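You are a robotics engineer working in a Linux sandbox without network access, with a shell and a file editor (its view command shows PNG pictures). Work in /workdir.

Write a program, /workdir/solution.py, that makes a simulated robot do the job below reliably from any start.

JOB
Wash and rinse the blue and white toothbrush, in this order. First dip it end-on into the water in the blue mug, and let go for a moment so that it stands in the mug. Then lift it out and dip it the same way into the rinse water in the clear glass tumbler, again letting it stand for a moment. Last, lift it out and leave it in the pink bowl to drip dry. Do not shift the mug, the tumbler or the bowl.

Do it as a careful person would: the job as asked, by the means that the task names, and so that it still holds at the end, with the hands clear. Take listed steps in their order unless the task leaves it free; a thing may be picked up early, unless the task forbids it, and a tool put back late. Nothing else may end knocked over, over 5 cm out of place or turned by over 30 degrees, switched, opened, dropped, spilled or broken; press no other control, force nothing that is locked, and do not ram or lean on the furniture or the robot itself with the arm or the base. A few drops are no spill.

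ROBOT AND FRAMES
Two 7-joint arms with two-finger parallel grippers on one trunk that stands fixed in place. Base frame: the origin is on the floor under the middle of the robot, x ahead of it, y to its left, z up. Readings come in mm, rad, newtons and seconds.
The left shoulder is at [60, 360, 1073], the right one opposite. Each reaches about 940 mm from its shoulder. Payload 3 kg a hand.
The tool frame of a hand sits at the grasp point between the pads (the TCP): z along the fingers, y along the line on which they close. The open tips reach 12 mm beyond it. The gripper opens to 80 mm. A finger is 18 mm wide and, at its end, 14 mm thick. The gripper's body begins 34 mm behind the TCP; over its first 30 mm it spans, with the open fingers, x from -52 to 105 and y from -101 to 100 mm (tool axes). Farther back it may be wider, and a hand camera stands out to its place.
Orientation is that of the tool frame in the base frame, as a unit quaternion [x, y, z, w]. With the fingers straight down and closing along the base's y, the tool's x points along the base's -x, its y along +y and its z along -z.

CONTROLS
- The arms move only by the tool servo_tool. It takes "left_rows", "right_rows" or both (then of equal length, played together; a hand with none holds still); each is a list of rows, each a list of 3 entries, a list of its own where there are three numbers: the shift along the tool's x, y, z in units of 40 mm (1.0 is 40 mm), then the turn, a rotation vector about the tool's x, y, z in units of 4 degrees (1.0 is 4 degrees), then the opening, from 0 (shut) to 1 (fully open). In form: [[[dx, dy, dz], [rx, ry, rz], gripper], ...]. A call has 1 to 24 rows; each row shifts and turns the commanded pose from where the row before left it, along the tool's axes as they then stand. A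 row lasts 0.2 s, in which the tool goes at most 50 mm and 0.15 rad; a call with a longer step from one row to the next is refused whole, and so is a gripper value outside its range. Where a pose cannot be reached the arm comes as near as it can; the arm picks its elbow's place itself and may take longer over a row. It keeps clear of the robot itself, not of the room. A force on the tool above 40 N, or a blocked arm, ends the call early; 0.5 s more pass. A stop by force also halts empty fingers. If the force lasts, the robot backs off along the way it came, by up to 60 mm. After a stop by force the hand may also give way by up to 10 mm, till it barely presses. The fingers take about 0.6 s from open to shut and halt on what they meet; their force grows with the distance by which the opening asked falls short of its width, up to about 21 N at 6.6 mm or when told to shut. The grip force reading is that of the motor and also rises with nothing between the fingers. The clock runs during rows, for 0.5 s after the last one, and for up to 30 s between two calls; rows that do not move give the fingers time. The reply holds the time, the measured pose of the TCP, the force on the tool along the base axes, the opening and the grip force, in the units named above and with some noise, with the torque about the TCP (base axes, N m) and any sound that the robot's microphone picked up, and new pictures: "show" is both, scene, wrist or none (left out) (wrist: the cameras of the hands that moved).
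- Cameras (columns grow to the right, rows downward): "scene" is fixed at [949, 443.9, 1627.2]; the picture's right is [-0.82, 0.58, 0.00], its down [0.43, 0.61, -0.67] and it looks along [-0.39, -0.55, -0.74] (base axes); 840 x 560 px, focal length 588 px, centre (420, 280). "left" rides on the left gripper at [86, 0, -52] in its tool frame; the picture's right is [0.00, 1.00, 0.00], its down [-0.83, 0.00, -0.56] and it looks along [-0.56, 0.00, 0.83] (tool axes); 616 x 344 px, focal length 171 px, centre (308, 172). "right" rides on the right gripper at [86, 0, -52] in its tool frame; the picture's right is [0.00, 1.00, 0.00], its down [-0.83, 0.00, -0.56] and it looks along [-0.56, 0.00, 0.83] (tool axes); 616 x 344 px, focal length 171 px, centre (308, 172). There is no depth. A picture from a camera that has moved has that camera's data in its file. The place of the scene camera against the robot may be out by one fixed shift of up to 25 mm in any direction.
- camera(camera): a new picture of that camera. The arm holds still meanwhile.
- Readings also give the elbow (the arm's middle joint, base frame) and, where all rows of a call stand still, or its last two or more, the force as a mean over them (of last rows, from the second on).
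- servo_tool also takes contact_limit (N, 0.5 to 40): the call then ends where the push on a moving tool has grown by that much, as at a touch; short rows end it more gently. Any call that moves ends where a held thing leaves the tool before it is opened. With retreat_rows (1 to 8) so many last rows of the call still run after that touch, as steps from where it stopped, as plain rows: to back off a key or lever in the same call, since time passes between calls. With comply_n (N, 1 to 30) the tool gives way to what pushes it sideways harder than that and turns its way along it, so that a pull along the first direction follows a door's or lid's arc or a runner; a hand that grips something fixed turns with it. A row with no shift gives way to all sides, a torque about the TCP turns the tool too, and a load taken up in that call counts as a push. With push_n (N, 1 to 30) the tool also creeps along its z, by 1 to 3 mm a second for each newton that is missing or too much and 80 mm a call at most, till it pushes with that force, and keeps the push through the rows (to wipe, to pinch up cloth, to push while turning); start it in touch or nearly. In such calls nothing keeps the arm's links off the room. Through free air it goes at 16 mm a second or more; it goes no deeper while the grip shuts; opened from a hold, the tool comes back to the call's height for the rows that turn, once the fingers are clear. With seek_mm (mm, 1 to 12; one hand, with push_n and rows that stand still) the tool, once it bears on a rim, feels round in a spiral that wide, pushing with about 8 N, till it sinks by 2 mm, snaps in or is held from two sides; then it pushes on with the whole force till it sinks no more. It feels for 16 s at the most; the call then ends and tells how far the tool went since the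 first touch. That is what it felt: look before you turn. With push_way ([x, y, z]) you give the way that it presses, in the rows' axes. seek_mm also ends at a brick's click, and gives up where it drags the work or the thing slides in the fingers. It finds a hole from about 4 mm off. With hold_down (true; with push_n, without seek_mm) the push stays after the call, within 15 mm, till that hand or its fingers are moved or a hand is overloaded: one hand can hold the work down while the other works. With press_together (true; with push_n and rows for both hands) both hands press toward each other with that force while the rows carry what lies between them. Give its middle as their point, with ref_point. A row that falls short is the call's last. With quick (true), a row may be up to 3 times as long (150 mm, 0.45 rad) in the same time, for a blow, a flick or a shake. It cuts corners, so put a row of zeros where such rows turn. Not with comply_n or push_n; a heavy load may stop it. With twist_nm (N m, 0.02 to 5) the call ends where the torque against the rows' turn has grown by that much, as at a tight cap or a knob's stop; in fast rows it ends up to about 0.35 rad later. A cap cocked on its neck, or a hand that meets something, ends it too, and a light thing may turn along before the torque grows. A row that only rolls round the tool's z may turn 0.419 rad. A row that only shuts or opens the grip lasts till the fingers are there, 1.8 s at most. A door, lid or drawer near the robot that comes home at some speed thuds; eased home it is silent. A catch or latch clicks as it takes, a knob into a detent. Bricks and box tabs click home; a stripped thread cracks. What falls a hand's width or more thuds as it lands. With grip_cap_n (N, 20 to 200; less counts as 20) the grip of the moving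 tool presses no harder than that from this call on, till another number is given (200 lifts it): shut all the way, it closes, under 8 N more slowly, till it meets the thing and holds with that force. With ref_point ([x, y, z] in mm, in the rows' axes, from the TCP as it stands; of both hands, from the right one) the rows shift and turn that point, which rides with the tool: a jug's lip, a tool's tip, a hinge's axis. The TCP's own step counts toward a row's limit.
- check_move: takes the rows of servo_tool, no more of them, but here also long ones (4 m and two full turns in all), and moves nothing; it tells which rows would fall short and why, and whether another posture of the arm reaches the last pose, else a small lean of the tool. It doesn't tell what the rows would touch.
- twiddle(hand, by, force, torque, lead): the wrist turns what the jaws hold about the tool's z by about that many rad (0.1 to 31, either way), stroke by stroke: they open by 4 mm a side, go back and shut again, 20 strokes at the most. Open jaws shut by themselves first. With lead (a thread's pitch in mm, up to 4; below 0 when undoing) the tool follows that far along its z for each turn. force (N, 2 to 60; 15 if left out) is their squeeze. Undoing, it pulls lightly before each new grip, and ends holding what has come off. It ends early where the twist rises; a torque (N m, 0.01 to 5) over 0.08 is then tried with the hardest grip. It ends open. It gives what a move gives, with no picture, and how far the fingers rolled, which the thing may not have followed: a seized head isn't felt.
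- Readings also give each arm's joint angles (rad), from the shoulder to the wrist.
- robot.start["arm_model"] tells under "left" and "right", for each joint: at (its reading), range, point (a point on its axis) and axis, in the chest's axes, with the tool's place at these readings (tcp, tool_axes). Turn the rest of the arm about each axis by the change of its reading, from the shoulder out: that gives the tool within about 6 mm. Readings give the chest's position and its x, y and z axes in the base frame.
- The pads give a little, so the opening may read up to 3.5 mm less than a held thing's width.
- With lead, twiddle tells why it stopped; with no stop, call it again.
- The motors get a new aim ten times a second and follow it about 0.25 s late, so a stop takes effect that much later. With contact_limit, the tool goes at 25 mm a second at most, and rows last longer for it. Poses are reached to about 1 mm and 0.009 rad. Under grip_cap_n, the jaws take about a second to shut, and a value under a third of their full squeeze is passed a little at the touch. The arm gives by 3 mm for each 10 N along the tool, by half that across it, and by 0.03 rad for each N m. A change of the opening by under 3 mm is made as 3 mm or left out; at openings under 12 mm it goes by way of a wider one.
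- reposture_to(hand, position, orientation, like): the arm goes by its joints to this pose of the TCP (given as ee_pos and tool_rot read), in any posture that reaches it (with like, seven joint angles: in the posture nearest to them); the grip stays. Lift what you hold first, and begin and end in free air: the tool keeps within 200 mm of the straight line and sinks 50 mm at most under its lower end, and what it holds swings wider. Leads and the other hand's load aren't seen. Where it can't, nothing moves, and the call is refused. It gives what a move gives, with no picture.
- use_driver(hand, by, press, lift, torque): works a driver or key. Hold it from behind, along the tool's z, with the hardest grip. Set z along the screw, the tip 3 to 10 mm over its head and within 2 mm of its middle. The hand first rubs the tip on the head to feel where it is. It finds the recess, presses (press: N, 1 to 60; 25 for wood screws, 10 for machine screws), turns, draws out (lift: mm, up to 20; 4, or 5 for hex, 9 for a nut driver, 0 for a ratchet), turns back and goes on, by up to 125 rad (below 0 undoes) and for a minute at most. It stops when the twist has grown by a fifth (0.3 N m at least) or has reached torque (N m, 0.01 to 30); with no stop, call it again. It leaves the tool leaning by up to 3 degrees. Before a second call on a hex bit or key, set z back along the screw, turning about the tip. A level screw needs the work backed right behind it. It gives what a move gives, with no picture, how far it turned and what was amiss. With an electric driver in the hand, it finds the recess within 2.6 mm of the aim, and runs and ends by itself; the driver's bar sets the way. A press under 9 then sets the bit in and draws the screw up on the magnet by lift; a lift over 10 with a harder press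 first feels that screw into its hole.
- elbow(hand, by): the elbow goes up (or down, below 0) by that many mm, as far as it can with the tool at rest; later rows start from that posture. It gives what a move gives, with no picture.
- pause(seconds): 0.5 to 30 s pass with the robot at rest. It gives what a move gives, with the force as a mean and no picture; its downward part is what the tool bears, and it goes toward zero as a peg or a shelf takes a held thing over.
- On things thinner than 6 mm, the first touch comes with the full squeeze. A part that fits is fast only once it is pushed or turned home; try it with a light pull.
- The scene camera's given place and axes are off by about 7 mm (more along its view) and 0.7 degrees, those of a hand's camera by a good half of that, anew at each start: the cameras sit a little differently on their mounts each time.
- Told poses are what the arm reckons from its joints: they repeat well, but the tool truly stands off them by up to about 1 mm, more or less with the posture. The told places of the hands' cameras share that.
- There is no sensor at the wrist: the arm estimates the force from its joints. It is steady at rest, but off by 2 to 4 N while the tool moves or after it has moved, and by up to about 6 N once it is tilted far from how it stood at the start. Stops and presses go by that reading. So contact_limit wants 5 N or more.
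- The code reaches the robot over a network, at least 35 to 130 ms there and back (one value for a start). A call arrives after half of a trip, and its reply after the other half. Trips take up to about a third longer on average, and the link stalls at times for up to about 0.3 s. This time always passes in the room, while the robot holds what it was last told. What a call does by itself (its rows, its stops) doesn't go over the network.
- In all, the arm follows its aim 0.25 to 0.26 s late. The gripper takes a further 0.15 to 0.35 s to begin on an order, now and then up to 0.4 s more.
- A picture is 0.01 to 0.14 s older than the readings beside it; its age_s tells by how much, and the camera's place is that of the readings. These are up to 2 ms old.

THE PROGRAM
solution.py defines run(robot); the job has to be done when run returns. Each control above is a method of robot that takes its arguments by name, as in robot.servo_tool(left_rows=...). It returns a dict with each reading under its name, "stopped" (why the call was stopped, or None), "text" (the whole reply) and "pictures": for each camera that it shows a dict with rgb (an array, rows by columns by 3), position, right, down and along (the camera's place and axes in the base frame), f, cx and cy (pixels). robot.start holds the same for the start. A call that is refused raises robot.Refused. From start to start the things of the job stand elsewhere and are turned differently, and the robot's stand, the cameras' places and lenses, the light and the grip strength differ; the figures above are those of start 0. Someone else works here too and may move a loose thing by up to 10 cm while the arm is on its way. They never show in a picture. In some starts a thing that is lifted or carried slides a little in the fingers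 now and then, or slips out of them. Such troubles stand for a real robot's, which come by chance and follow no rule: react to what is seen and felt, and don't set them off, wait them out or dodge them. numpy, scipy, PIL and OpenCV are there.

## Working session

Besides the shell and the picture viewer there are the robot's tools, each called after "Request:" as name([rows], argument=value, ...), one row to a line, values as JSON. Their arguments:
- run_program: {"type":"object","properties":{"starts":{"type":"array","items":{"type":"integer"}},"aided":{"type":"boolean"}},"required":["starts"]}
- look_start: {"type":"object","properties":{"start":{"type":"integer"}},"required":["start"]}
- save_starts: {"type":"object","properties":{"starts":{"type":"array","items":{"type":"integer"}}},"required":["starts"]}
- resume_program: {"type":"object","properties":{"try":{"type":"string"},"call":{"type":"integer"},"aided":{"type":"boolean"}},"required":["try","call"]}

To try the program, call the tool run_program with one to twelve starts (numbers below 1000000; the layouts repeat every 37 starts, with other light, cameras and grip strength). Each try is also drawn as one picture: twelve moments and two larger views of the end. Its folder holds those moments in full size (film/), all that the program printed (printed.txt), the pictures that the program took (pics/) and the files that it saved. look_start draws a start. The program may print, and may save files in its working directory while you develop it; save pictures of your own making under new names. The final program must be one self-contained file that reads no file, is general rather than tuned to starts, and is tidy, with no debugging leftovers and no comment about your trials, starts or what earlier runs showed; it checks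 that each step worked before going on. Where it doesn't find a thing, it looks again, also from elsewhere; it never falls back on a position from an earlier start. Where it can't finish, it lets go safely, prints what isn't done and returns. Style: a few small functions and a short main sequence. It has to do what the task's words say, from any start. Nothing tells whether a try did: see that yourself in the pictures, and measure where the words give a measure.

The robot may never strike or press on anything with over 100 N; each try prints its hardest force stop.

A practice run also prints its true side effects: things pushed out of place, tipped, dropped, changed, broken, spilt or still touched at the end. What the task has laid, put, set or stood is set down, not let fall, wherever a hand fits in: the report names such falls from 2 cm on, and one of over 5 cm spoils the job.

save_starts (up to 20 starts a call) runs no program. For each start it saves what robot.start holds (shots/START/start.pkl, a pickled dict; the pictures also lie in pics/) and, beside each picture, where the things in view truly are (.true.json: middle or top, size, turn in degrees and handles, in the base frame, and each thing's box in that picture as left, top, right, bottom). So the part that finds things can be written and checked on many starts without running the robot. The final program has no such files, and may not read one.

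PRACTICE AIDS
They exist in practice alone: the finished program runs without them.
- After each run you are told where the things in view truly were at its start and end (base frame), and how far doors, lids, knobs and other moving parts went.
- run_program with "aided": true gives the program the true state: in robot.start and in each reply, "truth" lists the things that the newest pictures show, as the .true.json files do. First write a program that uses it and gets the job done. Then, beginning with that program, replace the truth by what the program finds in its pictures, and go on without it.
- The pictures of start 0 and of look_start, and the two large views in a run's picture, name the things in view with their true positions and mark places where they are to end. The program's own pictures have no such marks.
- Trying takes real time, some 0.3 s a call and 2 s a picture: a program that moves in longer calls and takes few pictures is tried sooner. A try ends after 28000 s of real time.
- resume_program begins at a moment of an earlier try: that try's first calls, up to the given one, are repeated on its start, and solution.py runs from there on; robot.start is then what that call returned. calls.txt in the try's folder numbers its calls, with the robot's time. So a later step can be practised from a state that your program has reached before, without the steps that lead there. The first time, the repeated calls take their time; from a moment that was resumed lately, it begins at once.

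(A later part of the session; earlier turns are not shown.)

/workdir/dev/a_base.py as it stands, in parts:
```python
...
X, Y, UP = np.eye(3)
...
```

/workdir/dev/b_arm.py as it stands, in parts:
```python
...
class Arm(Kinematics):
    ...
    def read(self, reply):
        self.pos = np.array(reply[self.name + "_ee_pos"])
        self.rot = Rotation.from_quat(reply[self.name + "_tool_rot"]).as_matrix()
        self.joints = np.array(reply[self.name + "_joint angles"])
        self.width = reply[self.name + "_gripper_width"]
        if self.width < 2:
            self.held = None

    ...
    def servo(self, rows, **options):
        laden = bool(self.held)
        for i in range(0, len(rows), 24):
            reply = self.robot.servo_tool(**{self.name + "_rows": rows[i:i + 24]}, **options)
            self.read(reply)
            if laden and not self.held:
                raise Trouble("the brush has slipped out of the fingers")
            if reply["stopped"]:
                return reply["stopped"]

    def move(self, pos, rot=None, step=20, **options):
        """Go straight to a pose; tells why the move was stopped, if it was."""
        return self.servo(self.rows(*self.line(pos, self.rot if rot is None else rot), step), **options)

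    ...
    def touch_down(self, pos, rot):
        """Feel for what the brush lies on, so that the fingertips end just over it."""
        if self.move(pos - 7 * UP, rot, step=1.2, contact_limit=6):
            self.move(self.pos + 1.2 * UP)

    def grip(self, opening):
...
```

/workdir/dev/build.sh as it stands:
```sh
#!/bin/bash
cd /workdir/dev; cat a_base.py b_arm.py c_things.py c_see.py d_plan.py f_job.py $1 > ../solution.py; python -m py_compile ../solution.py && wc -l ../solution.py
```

View /workdir/dev/ver025.jpg

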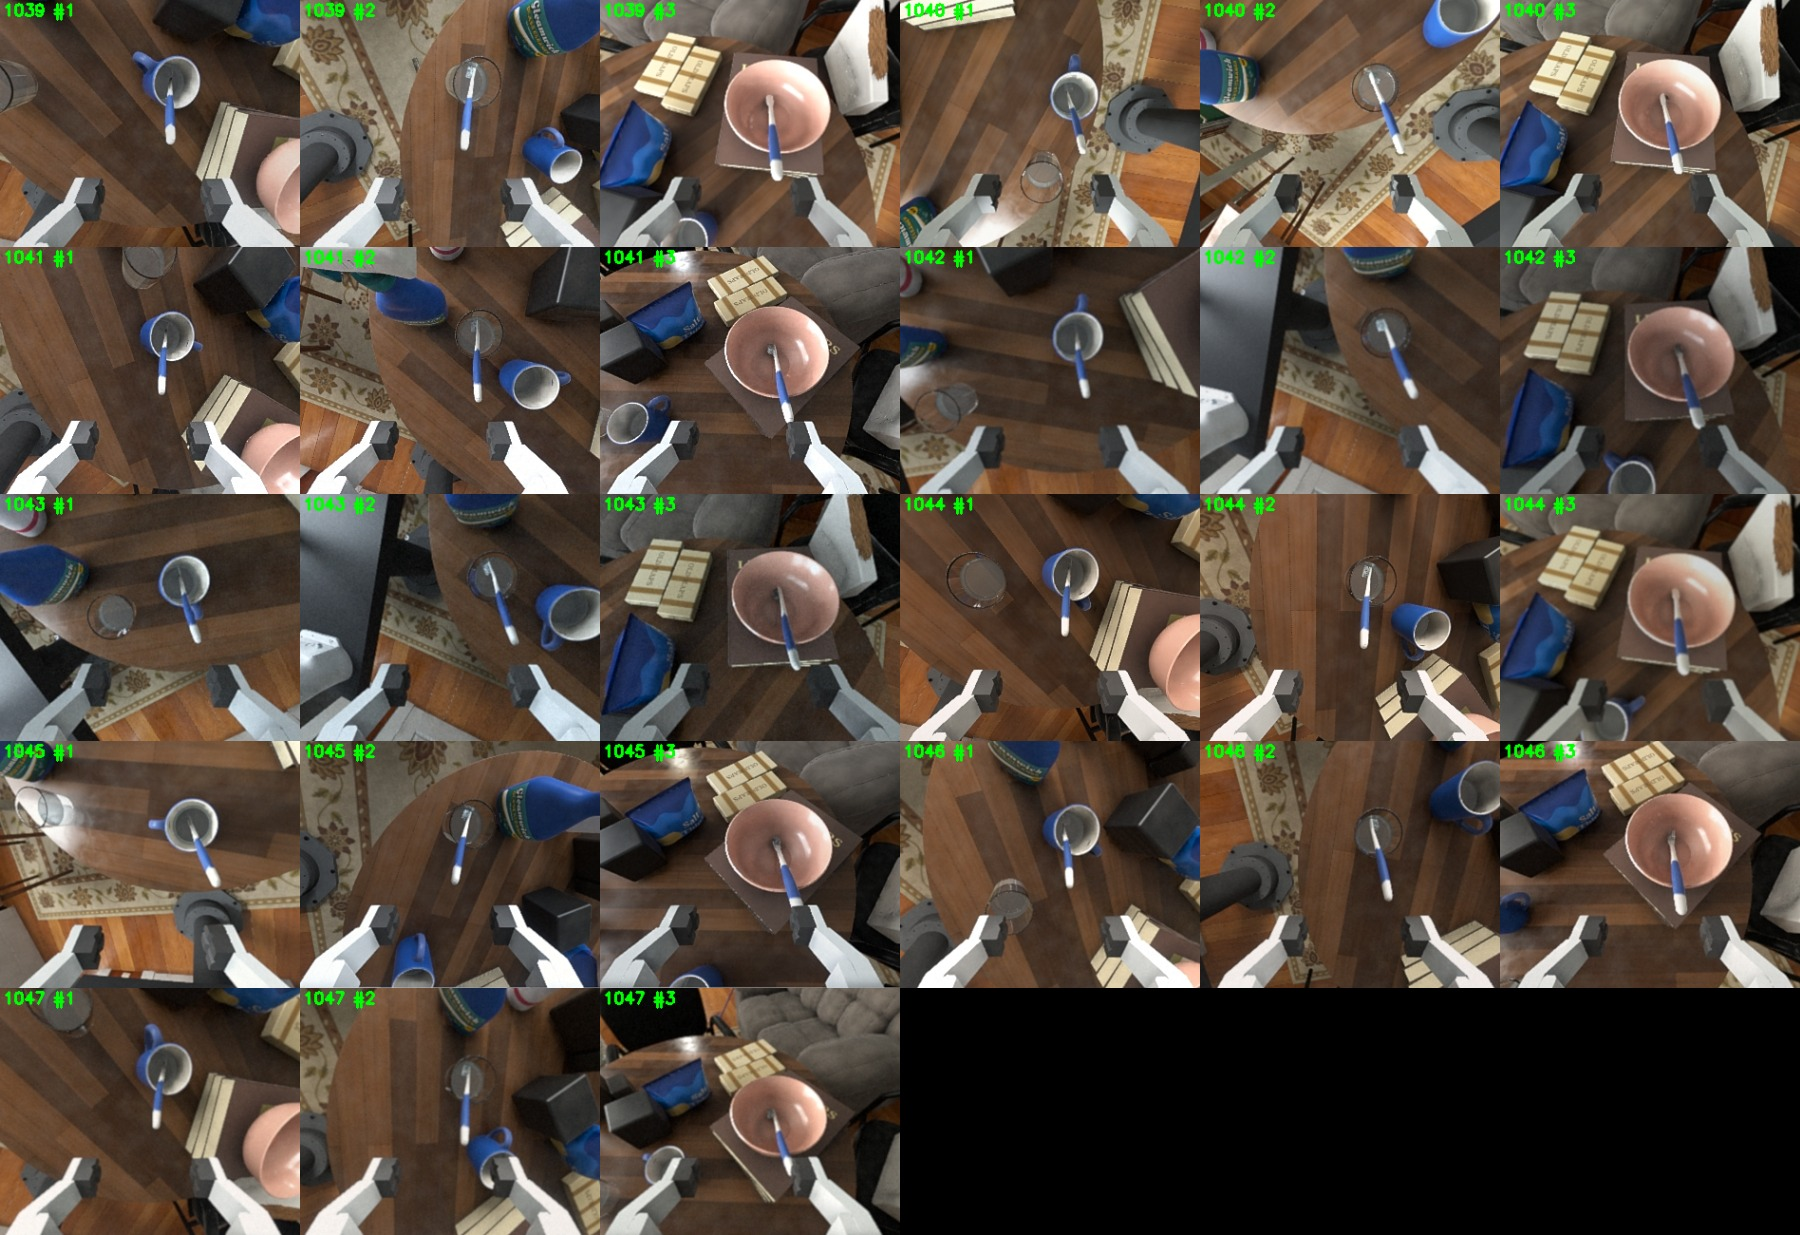

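View /workdir/dev/ver026.jpg

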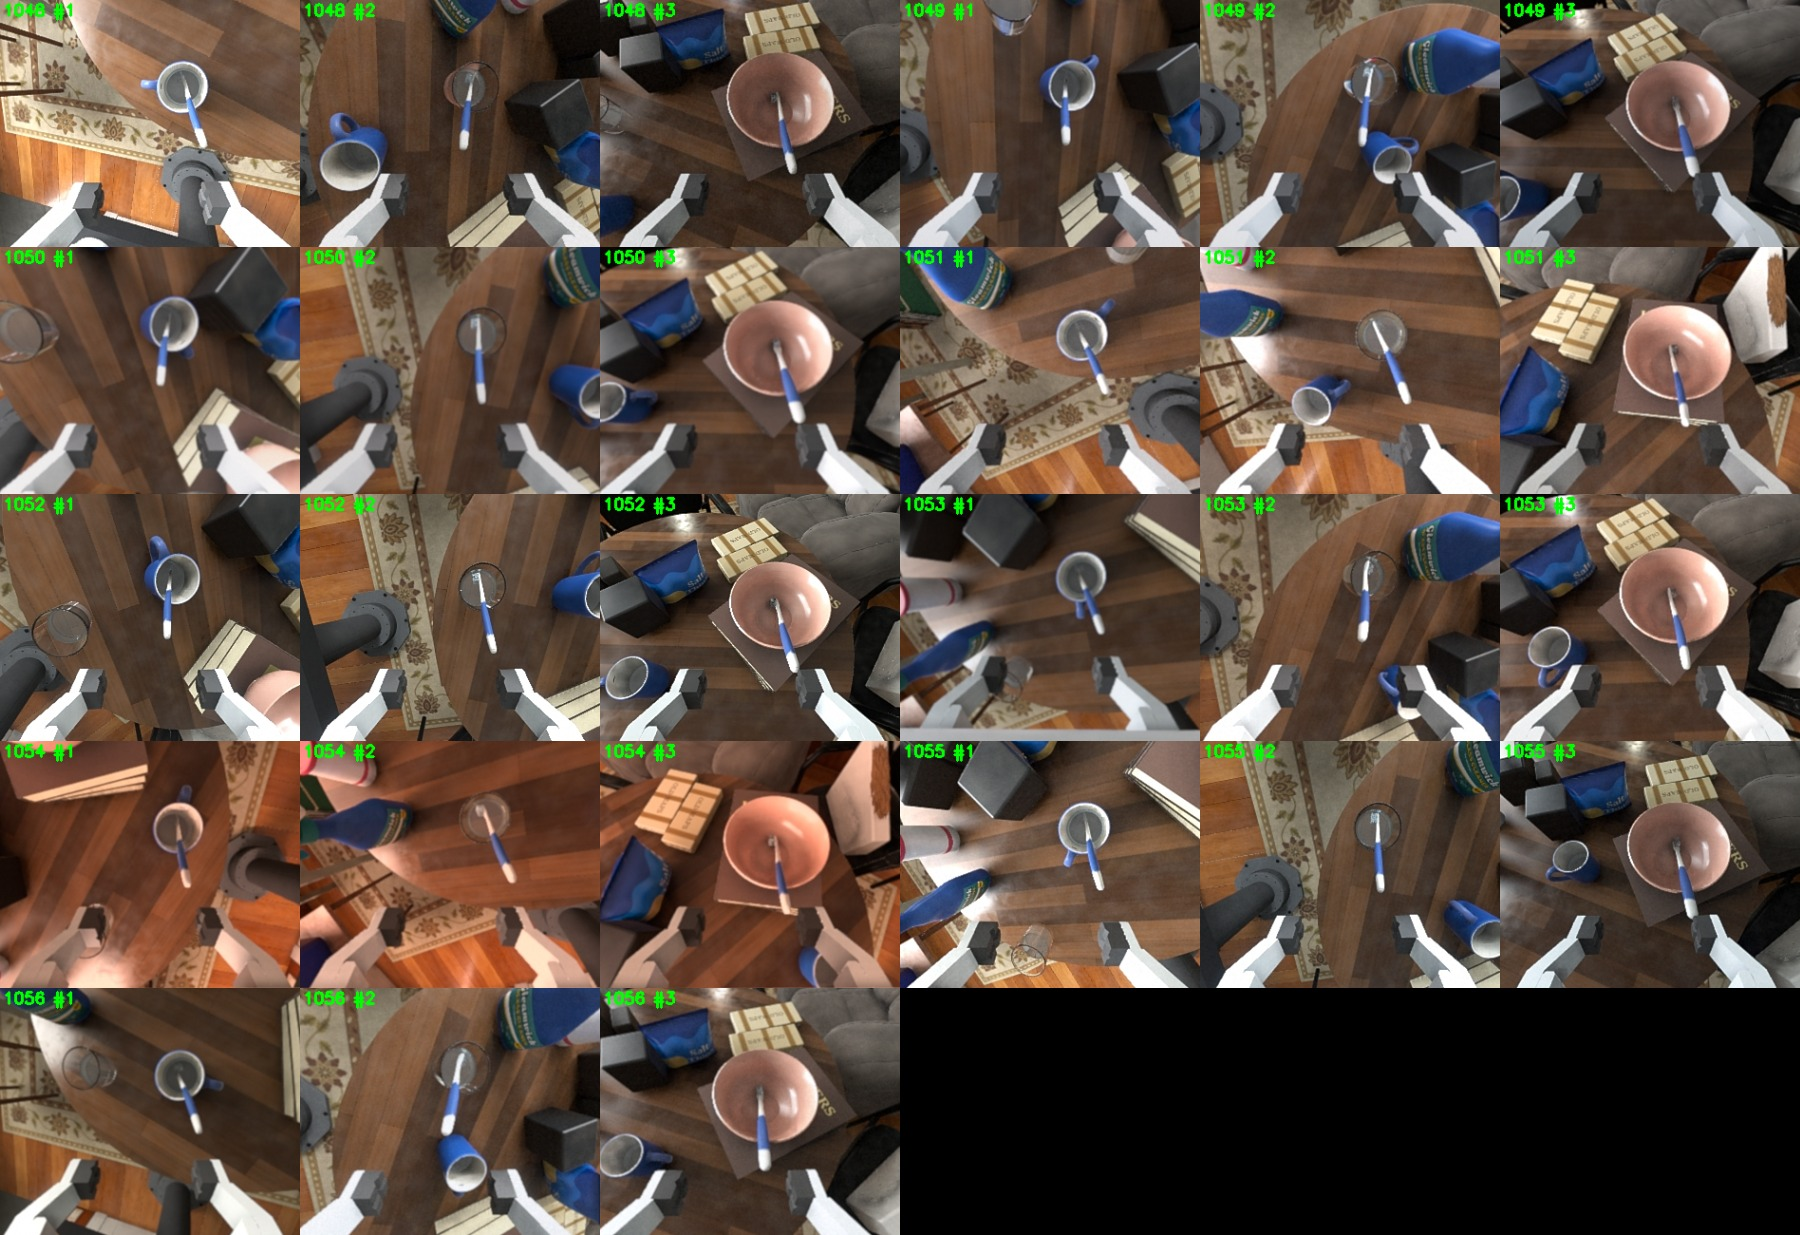

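View /workdir/dev/ver027.jpg

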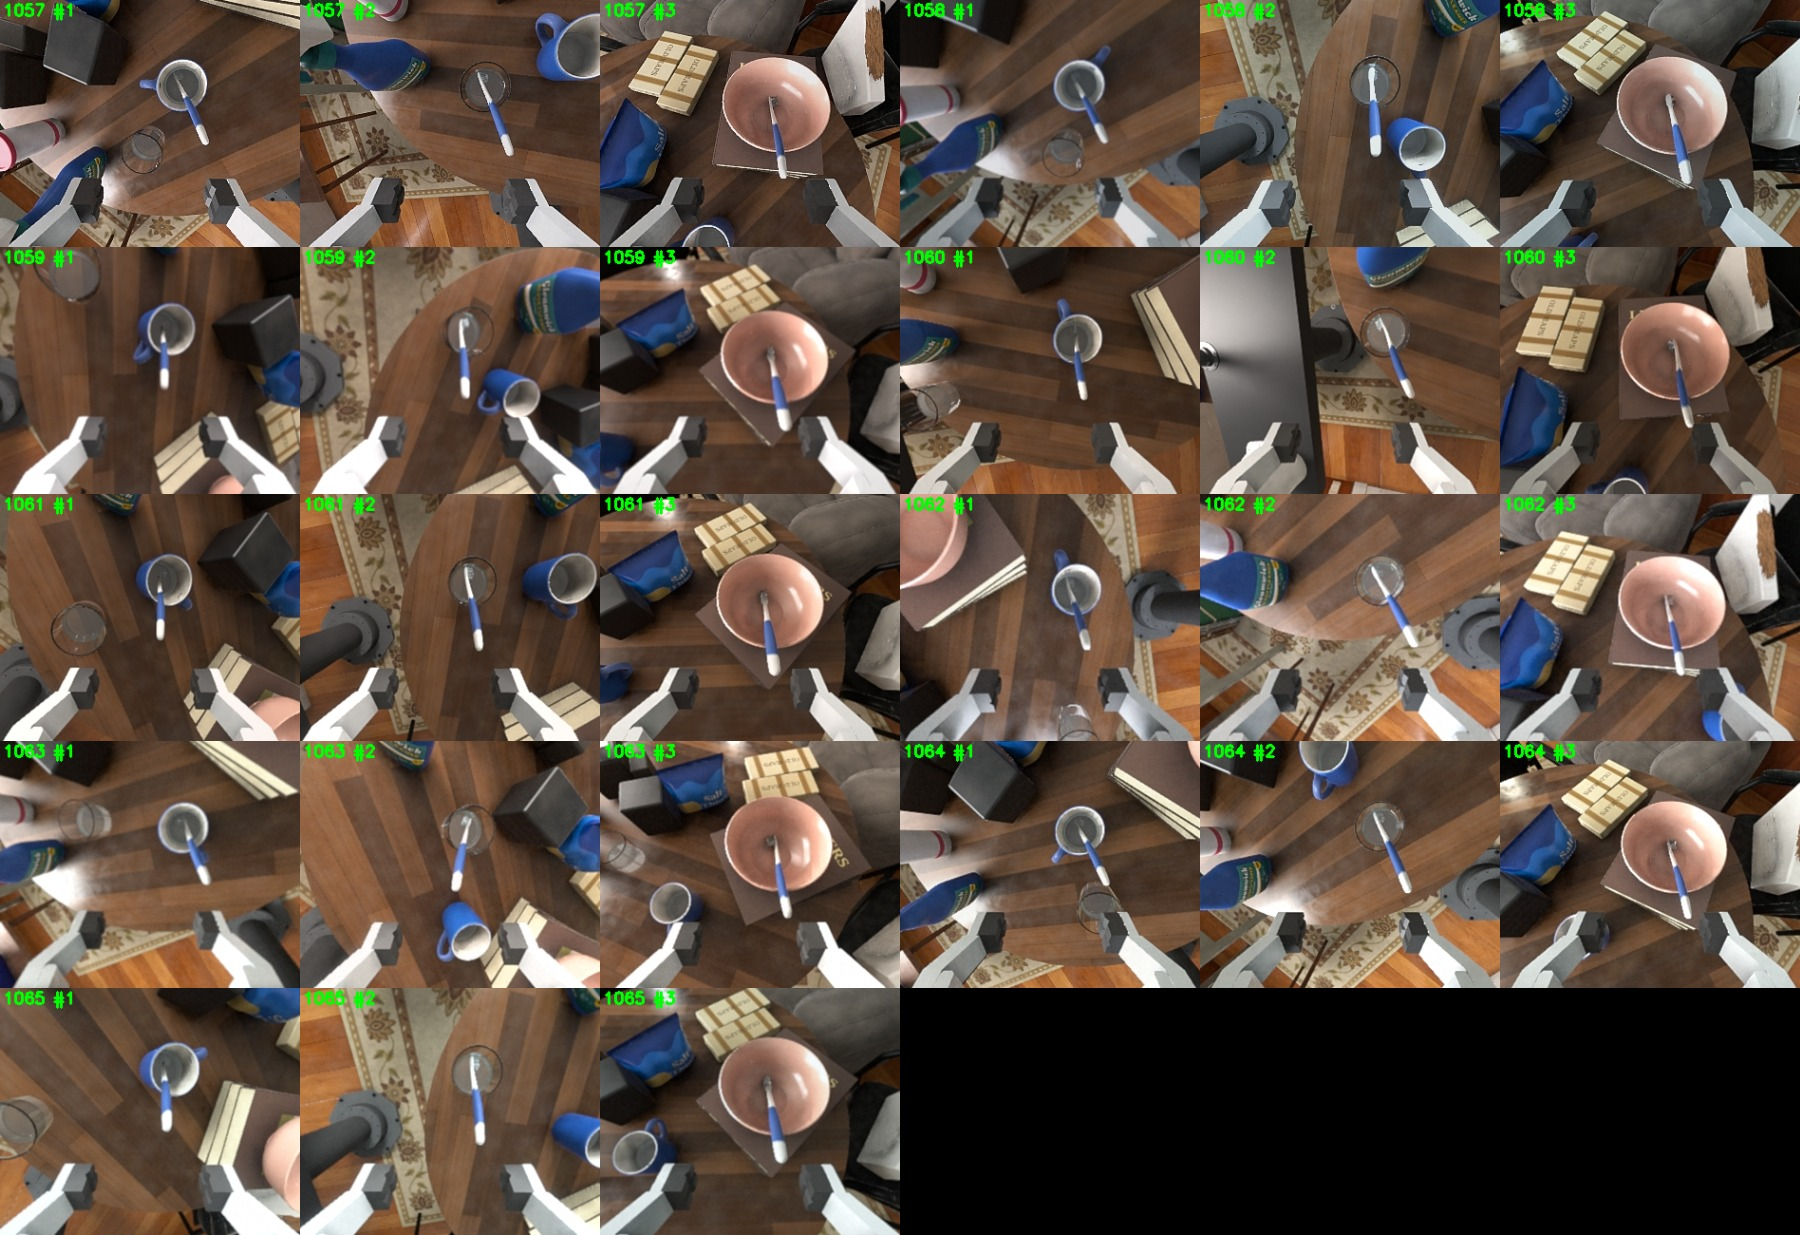

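View /workdir/dev/z2.jpg

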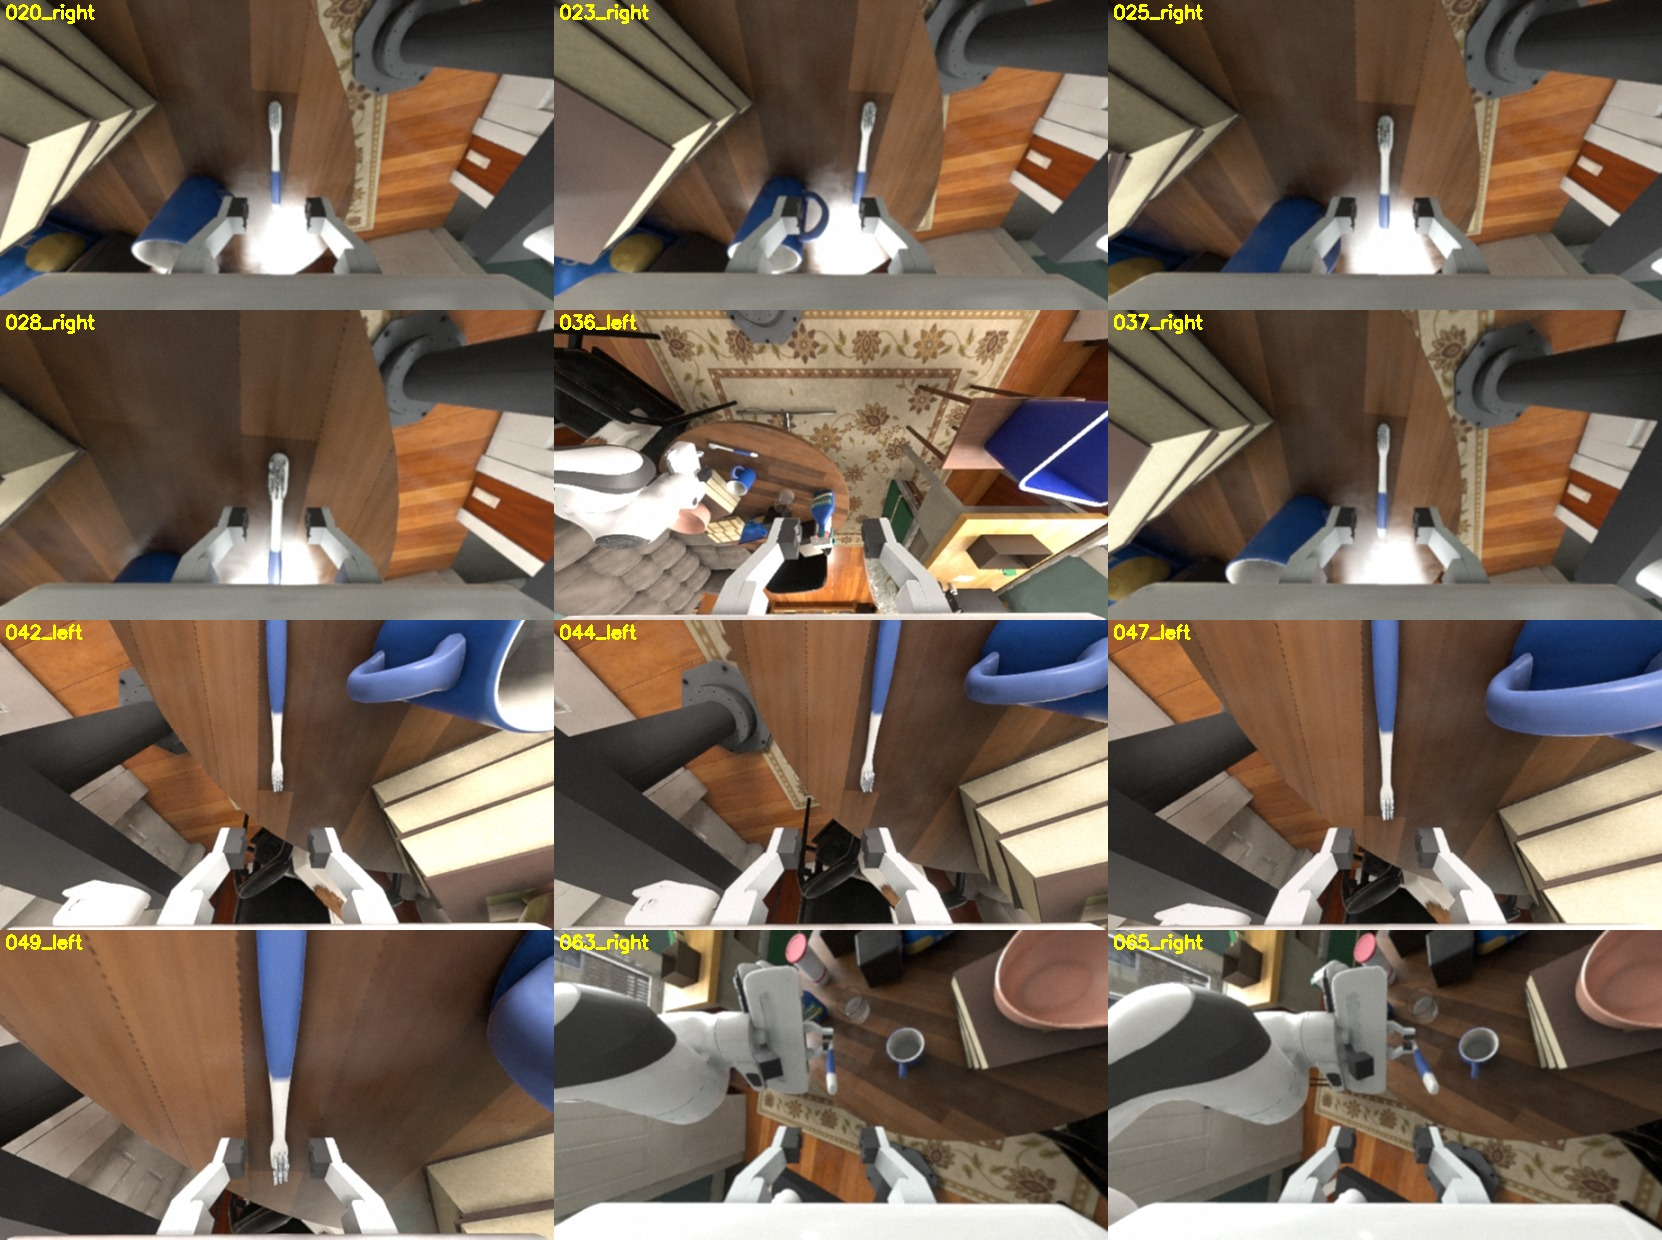

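```bash
cd /workdir/dev; cp ../solution.py final_v2.py; cat > ../solution.py <<'E'
def run(robot):
    s = robot.start
    print({k: s.get(k) for k in ("clock", "stopped", "right_ee_pos", "right_contact_force", "right_gripper_width", "right_grasp_force")})
    print(s["text"][:500])
    r = robot.pause(seconds=0.6)
    print({k: r.get(k) for k in ("clock", "stopped", "right_ee_pos", "right_contact_force", "right_gripper_width")})
E
```

```text
(no output)
```

Request:
resume_program(try="027_start1063", call=20)

```text
start 1063: the program ran to its end; ended at 72 s after 1 calls; force stops 0; side effects: none; picture: runs/028_start1063/film.png
truly, at the start (base frame, mm): toothbrush middle [618.0, 2.0, 758.0], turned -106.0 degrees; mug middle [726.0, 17.0, 797.0], turned -175.0 degrees; tumbler middle [864.0, 183.0, 796.0], turned 48.0 degrees; pink bowl middle [835.0, -180.0, 899.0], turned 90.0 degrees; spray bottle trigger middle [857.0, 399.0, 975.0], turned to -0.0 degrees (shut 0.0, open 20.0)
truly, at the end (base frame, mm): toothbrush middle [618.0, 2.0, 758.0], turned -106.0 degrees; mug middle [726.0, 17.0, 797.0], turned -175.0 degrees; tumbler middle [864.0, 183.0, 796.0], turned 48.0 degrees; pink bowl middle [835.0, -180.0, 899.0], turned 90.0 degrees; book middle [850.0, -216.0, 805.0], turned 111.0 degrees; book middle [850.0, -220.0, 768.0], turned 108.0 degrees; book middle [850.0, -212.0, 842.0], turned 114.0 degrees; black tea tin middle [995.0, 125.0, 807.0], turned 105.0 degrees
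truly, parts that move: spray bottle trigger turns from 0 (shut) to 20 (open) degrees: -0 at the start, -0 to -0 on the way, -0 at the end
{'clock': 70.7, 'stopped': None, 'right_ee_pos': [603.5, -50.0, 777.1], 'right_contact_force': [0.5, -1.1, 1.6], 'right_gripper_width': 40.0, 'right_grasp_force': 0.0}
clock: 70.7
left_ee_pos: [400.6, 400.3, 1259.4]
left_tool_rot: [0.001, 1.0, -0.001, 0.0]
left_contact_force: [1.4, 0.8, 1.2]
left_torque: [-0.19, 0.12, -0.04]
left_gripper_width: 40.0
left_grasp_force: 0.0
left_joint angles: [-0.11, -0.654, -0.005, 2.199, -0.002, 1.597, -0.117]
left_elbow: [-66.0, 345.9, 1373.9]
right_ee_pos: [603.5, -50.0, 777.1]
right_tool_rot: [-0.611, 0.79, -0.03, -0.045]
right_contact_force: [0.5, -1.1, 1.6]
right_torque: [0.06, -0.07, -0.04]
right_gripper_width: 40.0
right
{'clock': 71.9, 'stopped': None, 'right_ee_pos': [603.6, -49.9, 777.4], 'right_contact_force': [0.5, -1.1, 1.5], 'right_gripper_width': 40.0}
```

Request:
resume_program(try="027_start1063", call=22)

```text
start 1063: the program ran to its end; ended at 76 s after 1 calls; force stops 0; side effects: none; picture: runs/029_start1063/film.png
truly, at the start (base frame, mm): toothbrush middle [618.0, 2.0, 758.0], turned -106.0 degrees; mug middle [726.0, 17.0, 797.0], turned -175.0 degrees; tumbler middle [864.0, 183.0, 796.0], turned 48.0 degrees; pink bowl middle [835.0, -180.0, 899.0], turned 90.0 degrees; spray bottle trigger middle [857.0, 399.0, 975.0], turned to -0.0 degrees (shut 0.0, open 20.0)
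truly, at the end (base frame, mm): toothbrush middle [618.0, 2.0, 758.0], turned -106.0 degrees; mug middle [726.0, 17.0, 797.0], turned -175.0 degrees; tumbler middle [864.0, 183.0, 796.0], turned 48.0 degrees; pink bowl middle [835.0, -180.0, 899.0], turned 90.0 degrees; book middle [850.0, -220.0, 768.0], turned 108.0 degrees; book middle [850.0, -216.0, 805.0], turned 111.0 degrees; book middle [850.0, -212.0, 842.0], turned 114.0 degrees; black tea tin middle [995.0, 125.0, 807.0], turned 105.0 degrees
truly, parts that move: spray bottle trigger turns from 0 (shut) to 20 (open) degrees: -0 at the start, -0 to -0 on the way, -0 at the end
{'clock': 75.1, 'stopped': None, 'right_ee_pos': [603.5, -50.0, 764.7], 'right_contact_force': [-1.1, -0.2, 0.5], 'right_gripper_width': 40.0, 'right_grasp_force': 0.0}
clock: 75.1
left_ee_pos: [400.7, 400.3, 1259.4]
left_tool_rot: [0.001, 1.0, -0.001, 0.0]
left_contact_force: [0.0, 0.6, -0.2]
left_torque: [-0.12, -0.1, -0.12]
left_gripper_width: 40.0
left_grasp_force: 0.0
left_joint angles: [-0.11, -0.654, -0.005, 2.199, -0.002, 1.597, -0.117]
left_elbow: [-66.0, 345.9, 1373.9]
right_ee_pos: [603.5, -50.0, 764.7]
right_tool_rot: [-0.613, 0.787, -0.038, -0.051]
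right_contact_force: [-1.1, -0.2, 0.5]
right_torque: [0.0, -0.26, -0.06]
right_gripper_width: 40.0
ri
{'clock': 76.3, 'stopped': None, 'right_ee_pos': [603.5, -50.1, 764.8], 'right_contact_force': [-1.2, -0.3, 0.6], 'right_gripper_width': 40.0}
```

Request:
resume_program(try="027_start1063", call=23)

```text
start 1063: the program ran to its end; ended at 78 s after 1 calls; force stops 1, the hardest at 40 N; side effects: detail brush is still touched; picture: runs/030_start1063/film.png
truly, at the start (base frame, mm): toothbrush middle [618.0, 2.0, 758.0], turned -106.0 degrees; mug middle [726.0, 17.0, 797.0], turned -175.0 degrees; tumbler middle [864.0, 183.0, 796.0], turned 48.0 degrees; pink bowl middle [835.0, -180.0, 899.0], turned 90.0 degrees; spray bottle trigger middle [857.0, 399.0, 975.0], turned to -0.0 degrees (shut 0.0, open 20.0)
truly, at the end (base frame, mm): toothbrush middle [619.0, 2.0, 758.0], turned -105.0 degrees; mug middle [726.0, 17.0, 797.0], turned -175.0 degrees; tumbler middle [864.0, 183.0, 796.0], turned 48.0 degrees; pink bowl middle [835.0, -180.0, 899.0], turned 90.0 degrees; book middle [850.0, -216.0, 805.0], turned 111.0 degrees; book middle [850.0, -220.0, 768.0], turned 108.0 degrees; book middle [850.0, -212.0, 842.0], turned 114.0 degrees; black tea tin middle [995.0, 125.0, 807.0], turned 105.0 degrees
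truly, parts that move: spray bottle trigger turns from 0 (shut) to 20 (open) degrees: -0 at the start, -0 to -0 on the way, -0 at the end
{'clock': 76.3, 'stopped': 'stopped in row 1 (right hand): the force on the tool passed its limit at 40 N (the readings are from after the stop); the commanded pose is now the measured one', 'right_ee_pos': [603.8, -49.3, 768.9], 'right_contact_force': [0.4, -1.0, 0.1], 'right_gripper_width': 0.0, 'right_grasp_force': 34.0}
clock: 76.3
left_ee_pos: [400.7, 400.3, 1259.4]
left_tool_rot: [0.001, 1.0, -0.001, 0.0]
left_contact_force: [0.3, 0.2, 0.9]
left_mean force: [0.0, 0.58, -0.14]
left_torque: [-0.03, -0.06, -0.13]
left_gripper_width: 40.0
left_grasp_force: 0.0
left_joint angles: [-0.11, -0.654, -0.005, 2.199, -0.002, 1.597, -0.117]
left_elbow: [-66.2, 346.0, 1374.0]
right_ee_pos: [603.8, -49.3, 768.9]
right_tool_rot: [-0.613, 0.787, -0.038, -0.051]
right_contact_force: [0.4, -1.0, 0.1]
right_mean force: [-2.07, -
{'clock': 77.5, 'stopped': None, 'right_ee_pos': [603.8, -49.2, 769.0], 'right_contact_force': [0.5, -1.0, 0.2], 'right_gripper_width': 0.0}
```

```bash
cd /workdir/dev; cp final_v2.py ../solution.py; cmp ../solution.py ../runs/027_start1065/solution.py && echo restored
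```

```text
restored
```

```bash
cd /workdir/dev; for r in 025_start1046 026_start1054; do echo $r; sed -n 13,75p ../runs/$r/calls.txt | sed 's/servo_tool/s/; s/ s / /' | tr '\n' ';'; echo; done; cat > probe.py <<'E'
import numpy as np
from scipy.spatial.transform import Rotation
def run(robot):
    s = robot.start
    h = min(("left", "right"), key=lambda h: s[h + "_ee_pos"][2])
    R = Rotation.from_quat(s[h + "_tool_rot"]).as_matrix()
    def show(tag, r):
        R = Rotation.from_quat(r[h + "_tool_rot"]).as_matrix()
        print(tag, r[h + "_ee_pos"], "tip z %.1f" % (r[h + "_ee_pos"][2] + 12 * R[2, 2] - 9 * abs(R[2, 0])), "F", r[h + "_contact_force"], "w", r[h + "_gripper_width"], (r["stopped"] or "")[28:80])
    def go(dz, g, n=1, **k): return robot.servo_tool(**{h + "_rows": [[(R[2] * dz / n / 40).tolist(), [0, 0, 0], g]] * n}, **k)
    print(h, "tool z", R[:, 2].round(2)); show("start", s)
    if not s["stopped"]: show("feel", go(-7, .5, 6, contact_limit=6))
    show("up", go(RISE, .5, 3))
    show("grip", go(0, 0, 3))
    show("lift", go(30, 0, 4))
E
(echo "RISE = 0.3"; cat probe.py) > ../solution.py
```

```text
025_start1046
13 58.1 s;14 63.7 s;15 66.7 s;16 66.8 camera;17 68.6 s;18 68.7 camera;19 72.5 s;20 72.6 camera;21 74.5 s;22 76.3 s;23 78.4 pause;24 78.6 camera;25 78.7 camera;26 87.2 s;27 87.3 camera;28 89.1 s;29 89.2 camera;30 92.9 s;31 93.0 camera;32 96.6 s;33 96.7 camera;34 100.7 s;35 102.1 s;36 103.9 s;37 106.0 s;38 108.2 s;39 112.9 s;40 116.0 s;41 117.6 s;42 119.3 s;43 121.5 s;44 123.2 s;45 124.9 s;46 127.1 s;47 128.8 s;48 130.4 s;49 132.5 s;50 134.2 s;51 135.8 s;52 169.2 s;53 173.0 s;54 173.1 camera;55 175.0 s;56 175.1 camera;57 178.8 s;58 178.9 camera;59 182.9 s;60 183.0 camera;61 186.8 s;62 188.3 s;63 190.1 s;64 193.3 s;65 201.0 s;66 202.4 s;67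 204.5 s;68 210.1 s;69 212.6 s;70 212.7 camera;71 214.5 s;72 214.6 camera;73 218.2 s;74 218.4 camera;75 221.8 s;
026_start1054
13 58.0 s;14 63.1 s;15 63.2 camera;16 64.9 s;17 65.0 camera;18 68.7 s;19 68.8 camera;20 72.3 s;21 72.3 camera;22 76.2 s;23 77.5 s;24 79.0 s;25 81.0 s;26 83.2 s;27 85.2 pause;28 85.2 camera;29 85.3 camera;30 90.9 s;31 90.9 camera;32 92.7 s;33 92.7 camera;34 96.4 s;35 96.5 camera;36 100.0 s;37 100.0 camera;38 104.2 s;39 105.5 s;40 107.3 s;41 110.4 s;42 117.2 s;43 119.4 s;44 121.3 s;45 126.8 s;46 129.1 s;47 129.2 camera;48 130.9 s;49 131.0 camera;50 134.4 s;51 134.5 camera;52 137.7 s;53 137.8 camera;54 140.1 s;55 141.7 s;56 143.4 s;57 145.3 s;58 149.6 s;59 156.0 s;60 156.1 camera;61 157.9 s;62 163.0 s;63 165.0 s;64 167.5 pause;65 169.9 s;66 169.9 camera;67 171.7 s;68 171.7 camera;69 175.4 s;70 175.4 camera;71 177.2 s;72 177.2 camera;73 180.5 s;74 180.6 camera;75 183.6 s;
```

Request:
resume_program(try="027_start1063", call=22)

```text
start 1063: the program ran to its end; ended at 81 s after 4 calls; force stops 0; side effects: detail brush is still touched; picture: runs/031_start1063/film.png
truly, at the start (base frame, mm): toothbrush middle [618.0, 2.0, 758.0], turned -106.0 degrees; mug middle [726.0, 17.0, 797.0], turned -175.0 degrees; tumbler middle [864.0, 183.0, 796.0], turned 48.0 degrees; pink bowl middle [835.0, -180.0, 899.0], turned 90.0 degrees; spray bottle trigger middle [857.0, 399.0, 975.0], turned to -0.0 degrees (shut 0.0, open 20.0)
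truly, at the end (base frame, mm): toothbrush middle [618.0, 1.0, 789.0], turned -106.0 degrees; mug middle [726.0, 17.0, 797.0], turned -175.0 degrees; tumbler middle [864.0, 183.0, 796.0], turned 48.0 degrees; pink bowl middle [835.0, -180.0, 899.0], turned 90.0 degrees; book middle [850.0, -216.0, 805.0], turned 111.0 degrees; book middle [850.0, -212.0, 842.0], turned 114.0 degrees; book middle [850.0, -220.0, 768.0], turned 108.0 degrees; black tea tin middle [995.0, 125.0, 807.0], turned 105.0 degrees
truly, parts that move: spray bottle trigger turns from 0 (shut) to 20 (open) degrees: -0 at the start, -0 to -0 on the way, -0 at the end
right tool z [-0.03 -0.12 -0.99]
start [603.5, -50.0, 764.7] tip z 751.7 F [-1.1, -0.2, 0.5] w 40.0 
feel [603.6, -49.8, 763.5] tip z 750.5 F [-0.9, -0.3, 1.0] w 40.0 ): the force on the tool changed by as much as was a
up [603.6, -49.8, 763.6] tip z 750.6 F [-0.9, -0.4, 0.7] w 40.0 
grip [603.6, -49.8, 763.6] tip z 750.6 F [-0.5, 0.4, 0.8] w 10.1 
lift [603.5, -50.7, 793.8] tip z 780.8 F [0.2, -0.5, 0.2] w 10.1
```

Request:
resume_program(try="024_start1036", call=22)

```text
start 1036: the program ran to its end; ended at 84 s after 3 calls; force stops 0; side effects: detail brush is still touched; picture: runs/032_start1036/film.png
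truly, at the start (base frame, mm): toothbrush middle [629.0, 188.0, 758.0], turned -86.0 degrees; mug middle [600.0, 6.0, 797.0], turned -152.0 degrees; tumbler middle [728.0, 218.0, 796.0], turned 171.0 degrees; pink bowl middle [835.0, -180.0, 899.0], turned 90.0 degrees
truly, at the end (base frame, mm): toothbrush middle [633.0, 189.0, 787.0], turned -104.0 degrees; mug middle [600.0, 6.0, 797.0], turned -152.0 degrees; tumbler middle [728.0, 218.0, 796.0], turned 171.0 degrees; pink bowl middle [835.0, -180.0, 899.0], turned 90.0 degrees; spray bottle middle [870.0, 365.0, 885.0], turned -70.0 degrees; spray bottle trigger middle [857.0, 399.0, 975.0], turned to -0.0 degrees (shut 0.0, open 20.0); black tea tin middle [995.0, 125.0, 807.0], turned 105.0 degrees; wipes canister middle [1015.0, 365.0, 821.0], turned 110.0 degrees; lid middle [1015.0, 365.0, 891.0], turned 110.0 degrees; book middle [850.0, -212.0, 842.0], turned 114.0 degrees
truly, parts that move: spray bottle trigger turns from 0 (shut) to 20 (open) degrees: -0 at the start, -0 to -0 on the way, -0 at the end
left tool z [ 0.1   0.36 -0.93]
start [631.7, 177.7, 764.7] tip z 750.2 F [1.0, -1.2, 1.2] w 40.0 ): the force on the tool changed by as much as was a
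up [631.8, 177.8, 764.7] tip z 750.2 F [0.8, -1.3, 1.1] w 40.0 
grip [632.1, 177.4, 766.4] tip z 751.9 F [1.6, -1.5, 3.9] w 9.6 
lift [631.5, 178.0, 794.4] tip z 779.9 F [0.2, -0.9, -2.5] w 9.6
```

```bash
cd /workdir/dev; cp final_v2.py ../solution.py; echo restored
```

```text
restored
```

```bash
cd /workdir/dev; (echo "RISE = 0.3"; cat probe.py) > ../solution.py
```

```text
(no output)
```

Request:
resume_program(try="025_start1046", call=34)

```text
start 1046: the program ran to its end; ended at 105 s after 3 calls; force stops 0; side effects: detail brush is still touched; picture: runs/033_start1046/film.png
truly, at the start (base frame, mm): toothbrush middle [617.0, -28.0, 758.0], turned 23.0 degrees; mug middle [864.0, 147.0, 797.0], turned -74.0 degrees; tumbler middle [690.0, 126.0, 796.0], turned -121.0 degrees; pink bowl middle [835.0, -230.0, 899.0], turned 90.0 degrees; spray bottle trigger middle [857.0, 349.0, 975.0], turned to -0.0 degrees (shut 0.0, open 20.0); book middle [850.0, -262.0, 842.0], turned 114.0 degrees; spray bottle middle [870.0, 315.0, 885.0], turned -70.0 degrees; book middle [850.0, -266.0, 805.0], turned 111.0 degrees
truly, at the end (base frame, mm): toothbrush middle [671.0, -110.0, 788.0], turned 83.0 degrees; mug middle [864.0, 147.0, 797.0], turned -74.0 degrees; tumbler middle [690.0, 126.0, 796.0], turned -121.0 degrees; pink bowl middle [835.0, -230.0, 899.0], turned 90.0 degrees; book middle [850.0, -266.0, 805.0], turned 111.0 degrees; book middle [850.0, -262.0, 842.0], turned 114.0 degrees; book middle [850.0, -270.0, 768.0], turned 108.0 degrees; black tea tin middle [995.0, 75.0, 807.0], turned 105.0 degrees; blue cracker bag middle [1050.0, -45.0, 822.0], turned 112.0 degrees
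truly, parts that move: spray bottle trigger turns from 0 (shut) to 20 (open) degrees: -0 at the start, -0 to -0 on the way, -0 at the end
right tool z [-0.05 -0.36 -0.93]
start [673.3, -96.8, 765.1] tip z 750.6 F [-0.6, -1.8, 0.3] w 40.1 d): the force on the tool changed by as much as was 
up [672.8, -97.0, 765.1] tip z 750.6 F [-0.5, -1.8, -0.1] w 40.1 
grip [673.3, -96.7, 765.8] tip z 751.3 F [0.2, -0.8, 1.9] w 9.6 
lift [672.9, -96.8, 795.1] tip z 780.6 F [0.0, -0.4, -0.2] w 9.6
```

Request:
resume_program(try="026_start1054", call=22)

```text
start 1054: the program ran to its end; ended at 80 s after 3 calls; force stops 0; side effects: detail brush is still touched; picture: runs/034_start1054/film.png
truly, at the start (base frame, mm): toothbrush middle [654.0, 98.0, 758.0], turned -91.0 degrees; mug middle [640.0, -119.0, 797.0], turned -93.0 degrees; tumbler middle [769.0, 128.0, 796.0], turned 102.0 degrees; pink bowl middle [835.0, -230.0, 899.0], turned 90.0 degrees
truly, at the end (base frame, mm): toothbrush middle [656.0, 97.0, 788.0], turned -110.0 degrees; mug middle [640.0, -119.0, 797.0], turned -93.0 degrees; tumbler middle [769.0, 128.0, 796.0], turned 102.0 degrees; pink bowl middle [835.0, -230.0, 899.0], turned 90.0 degrees; spray bottle middle [870.0, 315.0, 885.0], turned -70.0 degrees; black tea tin middle [995.0, 75.0, 807.0], turned 105.0 degrees; spray bottle trigger middle [857.0, 349.0, 975.0], turned to -0.0 degrees (shut 0.0, open 20.0); book middle [850.0, -262.0, 842.0], turned 114.0 degrees; book middle [850.0, -266.0, 805.0], turned 111.0 degrees; book middle [850.0, -270.0, 768.0], turned 108.0 degrees; blue cracker bag middle [1050.0, -45.0, 822.0], turned 112.0 degrees; wipes canister middle [1015.0, 315.0, 821.0], turned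 110.0 degrees; lid middle [1015.0, 315.0, 891.0], turned 110.0 degrees
truly, parts that move: spray bottle trigger turns from 0 (shut) to 20 (open) degrees: -0 at the start, -0 to -0 on the way, -0 at the end
left tool z [ 0.13  0.35 -0.93]
start [653.2, 87.4, 764.5] tip z 750.0 F [2.2, -0.8, 2.8] w 40.0 ): the force on the tool changed by as much as was a
up [653.2, 87.5, 764.5] tip z 750.0 F [2.2, -0.8, 2.8] w 40.0 
grip [653.4, 87.4, 765.5] tip z 751.0 F [1.7, -1.7, 5.4] w 9.4 
lift [653.1, 87.3, 794.9] tip z 780.4 F [2.1, 1.4, 0.0] w 9.4
```

```bash
cd /workdir/dev; (echo "RISE = 1.2"; cat probe.py) > ../solution.py
```

```text
(no output)
```

Request:
resume_program(try="026_start1054", call=22)

```text
start 1054: the program ran to its end; ended at 80 s after 3 calls; force stops 0; side effects: detail brush is still touched; picture: runs/035_start1054/film.png
truly, at the start (base frame, mm): toothbrush middle [654.0, 98.0, 758.0], turned -91.0 degrees; mug middle [640.0, -119.0, 797.0], turned -93.0 degrees; tumbler middle [769.0, 128.0, 796.0], turned 102.0 degrees; pink bowl middle [835.0, -230.0, 899.0], turned 90.0 degrees
truly, at the end (base frame, mm): toothbrush middle [654.0, 99.0, 785.0], turned -110.0 degrees; mug middle [640.0, -119.0, 797.0], turned -93.0 degrees; tumbler middle [769.0, 128.0, 796.0], turned 102.0 degrees; pink bowl middle [835.0, -230.0, 899.0], turned 90.0 degrees; spray bottle middle [870.0, 315.0, 885.0], turned -70.0 degrees; black tea tin middle [995.0, 75.0, 807.0], turned 105.0 degrees; spray bottle trigger middle [857.0, 349.0, 975.0], turned to -0.0 degrees (shut 0.0, open 20.0); book middle [850.0, -262.0, 842.0], turned 114.0 degrees; book middle [850.0, -266.0, 805.0], turned 111.0 degrees; book middle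 [850.0, -270.0, 768.0], turned 108.0 degrees; blue cracker bag middle [1050.0, -45.0, 822.0], turned 112.0 degrees; wipes canister middle [1015.0, 315.0, 821.0], turned 110.0 degrees; lid middle [1015.0, 315.0, 891.0], turned 110.0 degrees
truly, parts that move: spray bottle trigger turns from 0 (shut) to 20 (open) degrees: -0 at the start, -0 to -0 on the way, -0 at the end
left tool z [ 0.13  0.35 -0.93]
start [653.2, 87.4, 764.5] tip z 750.0 F [2.2, -0.8, 2.8] w 40.0 ): the force on the tool changed by as much as was a
up [653.0, 87.5, 765.7] tip z 751.2 F [2.8, -0.2, 1.5] w 40.0 
grip [654.5, 87.1, 769.1] tip z 754.6 F [1.1, -0.9, 8.5] w 8.2 
lift [652.3, 86.7, 795.8] tip z 781.3 F [1.5, 0.5, 0.9] w 7.9
```

Request:
resume_program(try="024_start1036", call=22)

```text
start 1036: the program ran to its end; ended at 84 s after 3 calls; force stops 0; side effects: detail brush is still touched; picture: runs/036_start1036/film.png
truly, at the start (base frame, mm): toothbrush middle [629.0, 188.0, 758.0], turned -86.0 degrees; mug middle [600.0, 6.0, 797.0], turned -152.0 degrees; tumbler middle [728.0, 218.0, 796.0], turned 171.0 degrees; pink bowl middle [835.0, -180.0, 899.0], turned 90.0 degrees
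truly, at the end (base frame, mm): toothbrush middle [632.0, 190.0, 786.0], turned -104.0 degrees; mug middle [600.0, 6.0, 797.0], turned -152.0 degrees; tumbler middle [728.0, 218.0, 796.0], turned 171.0 degrees; pink bowl middle [835.0, -180.0, 899.0], turned 90.0 degrees; spray bottle middle [870.0, 365.0, 885.0], turned -70.0 degrees; spray bottle trigger middle [857.0, 399.0, 975.0], turned to -0.0 degrees (shut 0.0, open 20.0); black tea tin middle [995.0, 125.0, 807.0], turned 105.0 degrees; wipes canister middle [1015.0, 365.0, 821.0], turned 110.0 degrees; lid middle [1015.0, 365.0, 891.0], turned 110.0 degrees; book middle [850.0, -212.0, 842.0], turned 114.0 degrees
truly, parts that move: spray bottle trigger turns from 0 (shut) to 20 (open) degrees: -0 at the start, -0 to -0 on the way, -0 at the end
left tool z [ 0.1   0.36 -0.93]
start [631.7, 177.7, 764.7] tip z 750.2 F [1.0, -1.2, 1.2] w 40.0 ): the force on the tool changed by as much as was a
up [631.7, 177.7, 765.6] tip z 751.1 F [1.1, -1.1, 0.5] w 40.0 
grip [632.1, 177.2, 767.9] tip z 753.4 F [2.0, -0.9, 4.1] w 9.1 
lift [631.0, 178.1, 795.7] tip z 781.2 F [0.1, -1.0, -2.7] w 8.6
```

```bash
cd /workdir/dev; cp final_v2.py ../solution.py; echo restored
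```

```text
restored
```

```bash
cd /workdir/dev; python - <<'E'
def sub(f,a,b):
    s=open(f).read(); assert s.count(a)==1,(f,a,s.count(a)); open(f,'w').write(s.replace(a,b))
sub('b_arm.py','''        """Feel for what the brush lies on, so that the fingertips end just over it."""
        if self.move(pos - 7 * UP, rot, step=1.2, contact_limit=6):
            self.move(self.pos + 1.2 * UP)
''','''        """Feel for what the brush lies on, so that the fingertips end lightly on it."""
        self.move(pos - 11 * UP, rot, step=1.2, contact_limit=6)
''')
E
./build.sh; diff final_v2.py ../solution.py
```

```text
995 ../solution.py
234,236c234,235
<         """Feel for what the brush lies on, so that the fingertips end just over it."""
<         if self.move(pos - 7 * UP, rot, step=1.2, contact_limit=6):
<             self.move(self.pos + 1.2 * UP)
---
>         """Feel for what the brush lies on, so that the fingertips end lightly on it."""
>         self.move(pos - 11 * UP, rot, step=1.2, contact_limit=6)
```

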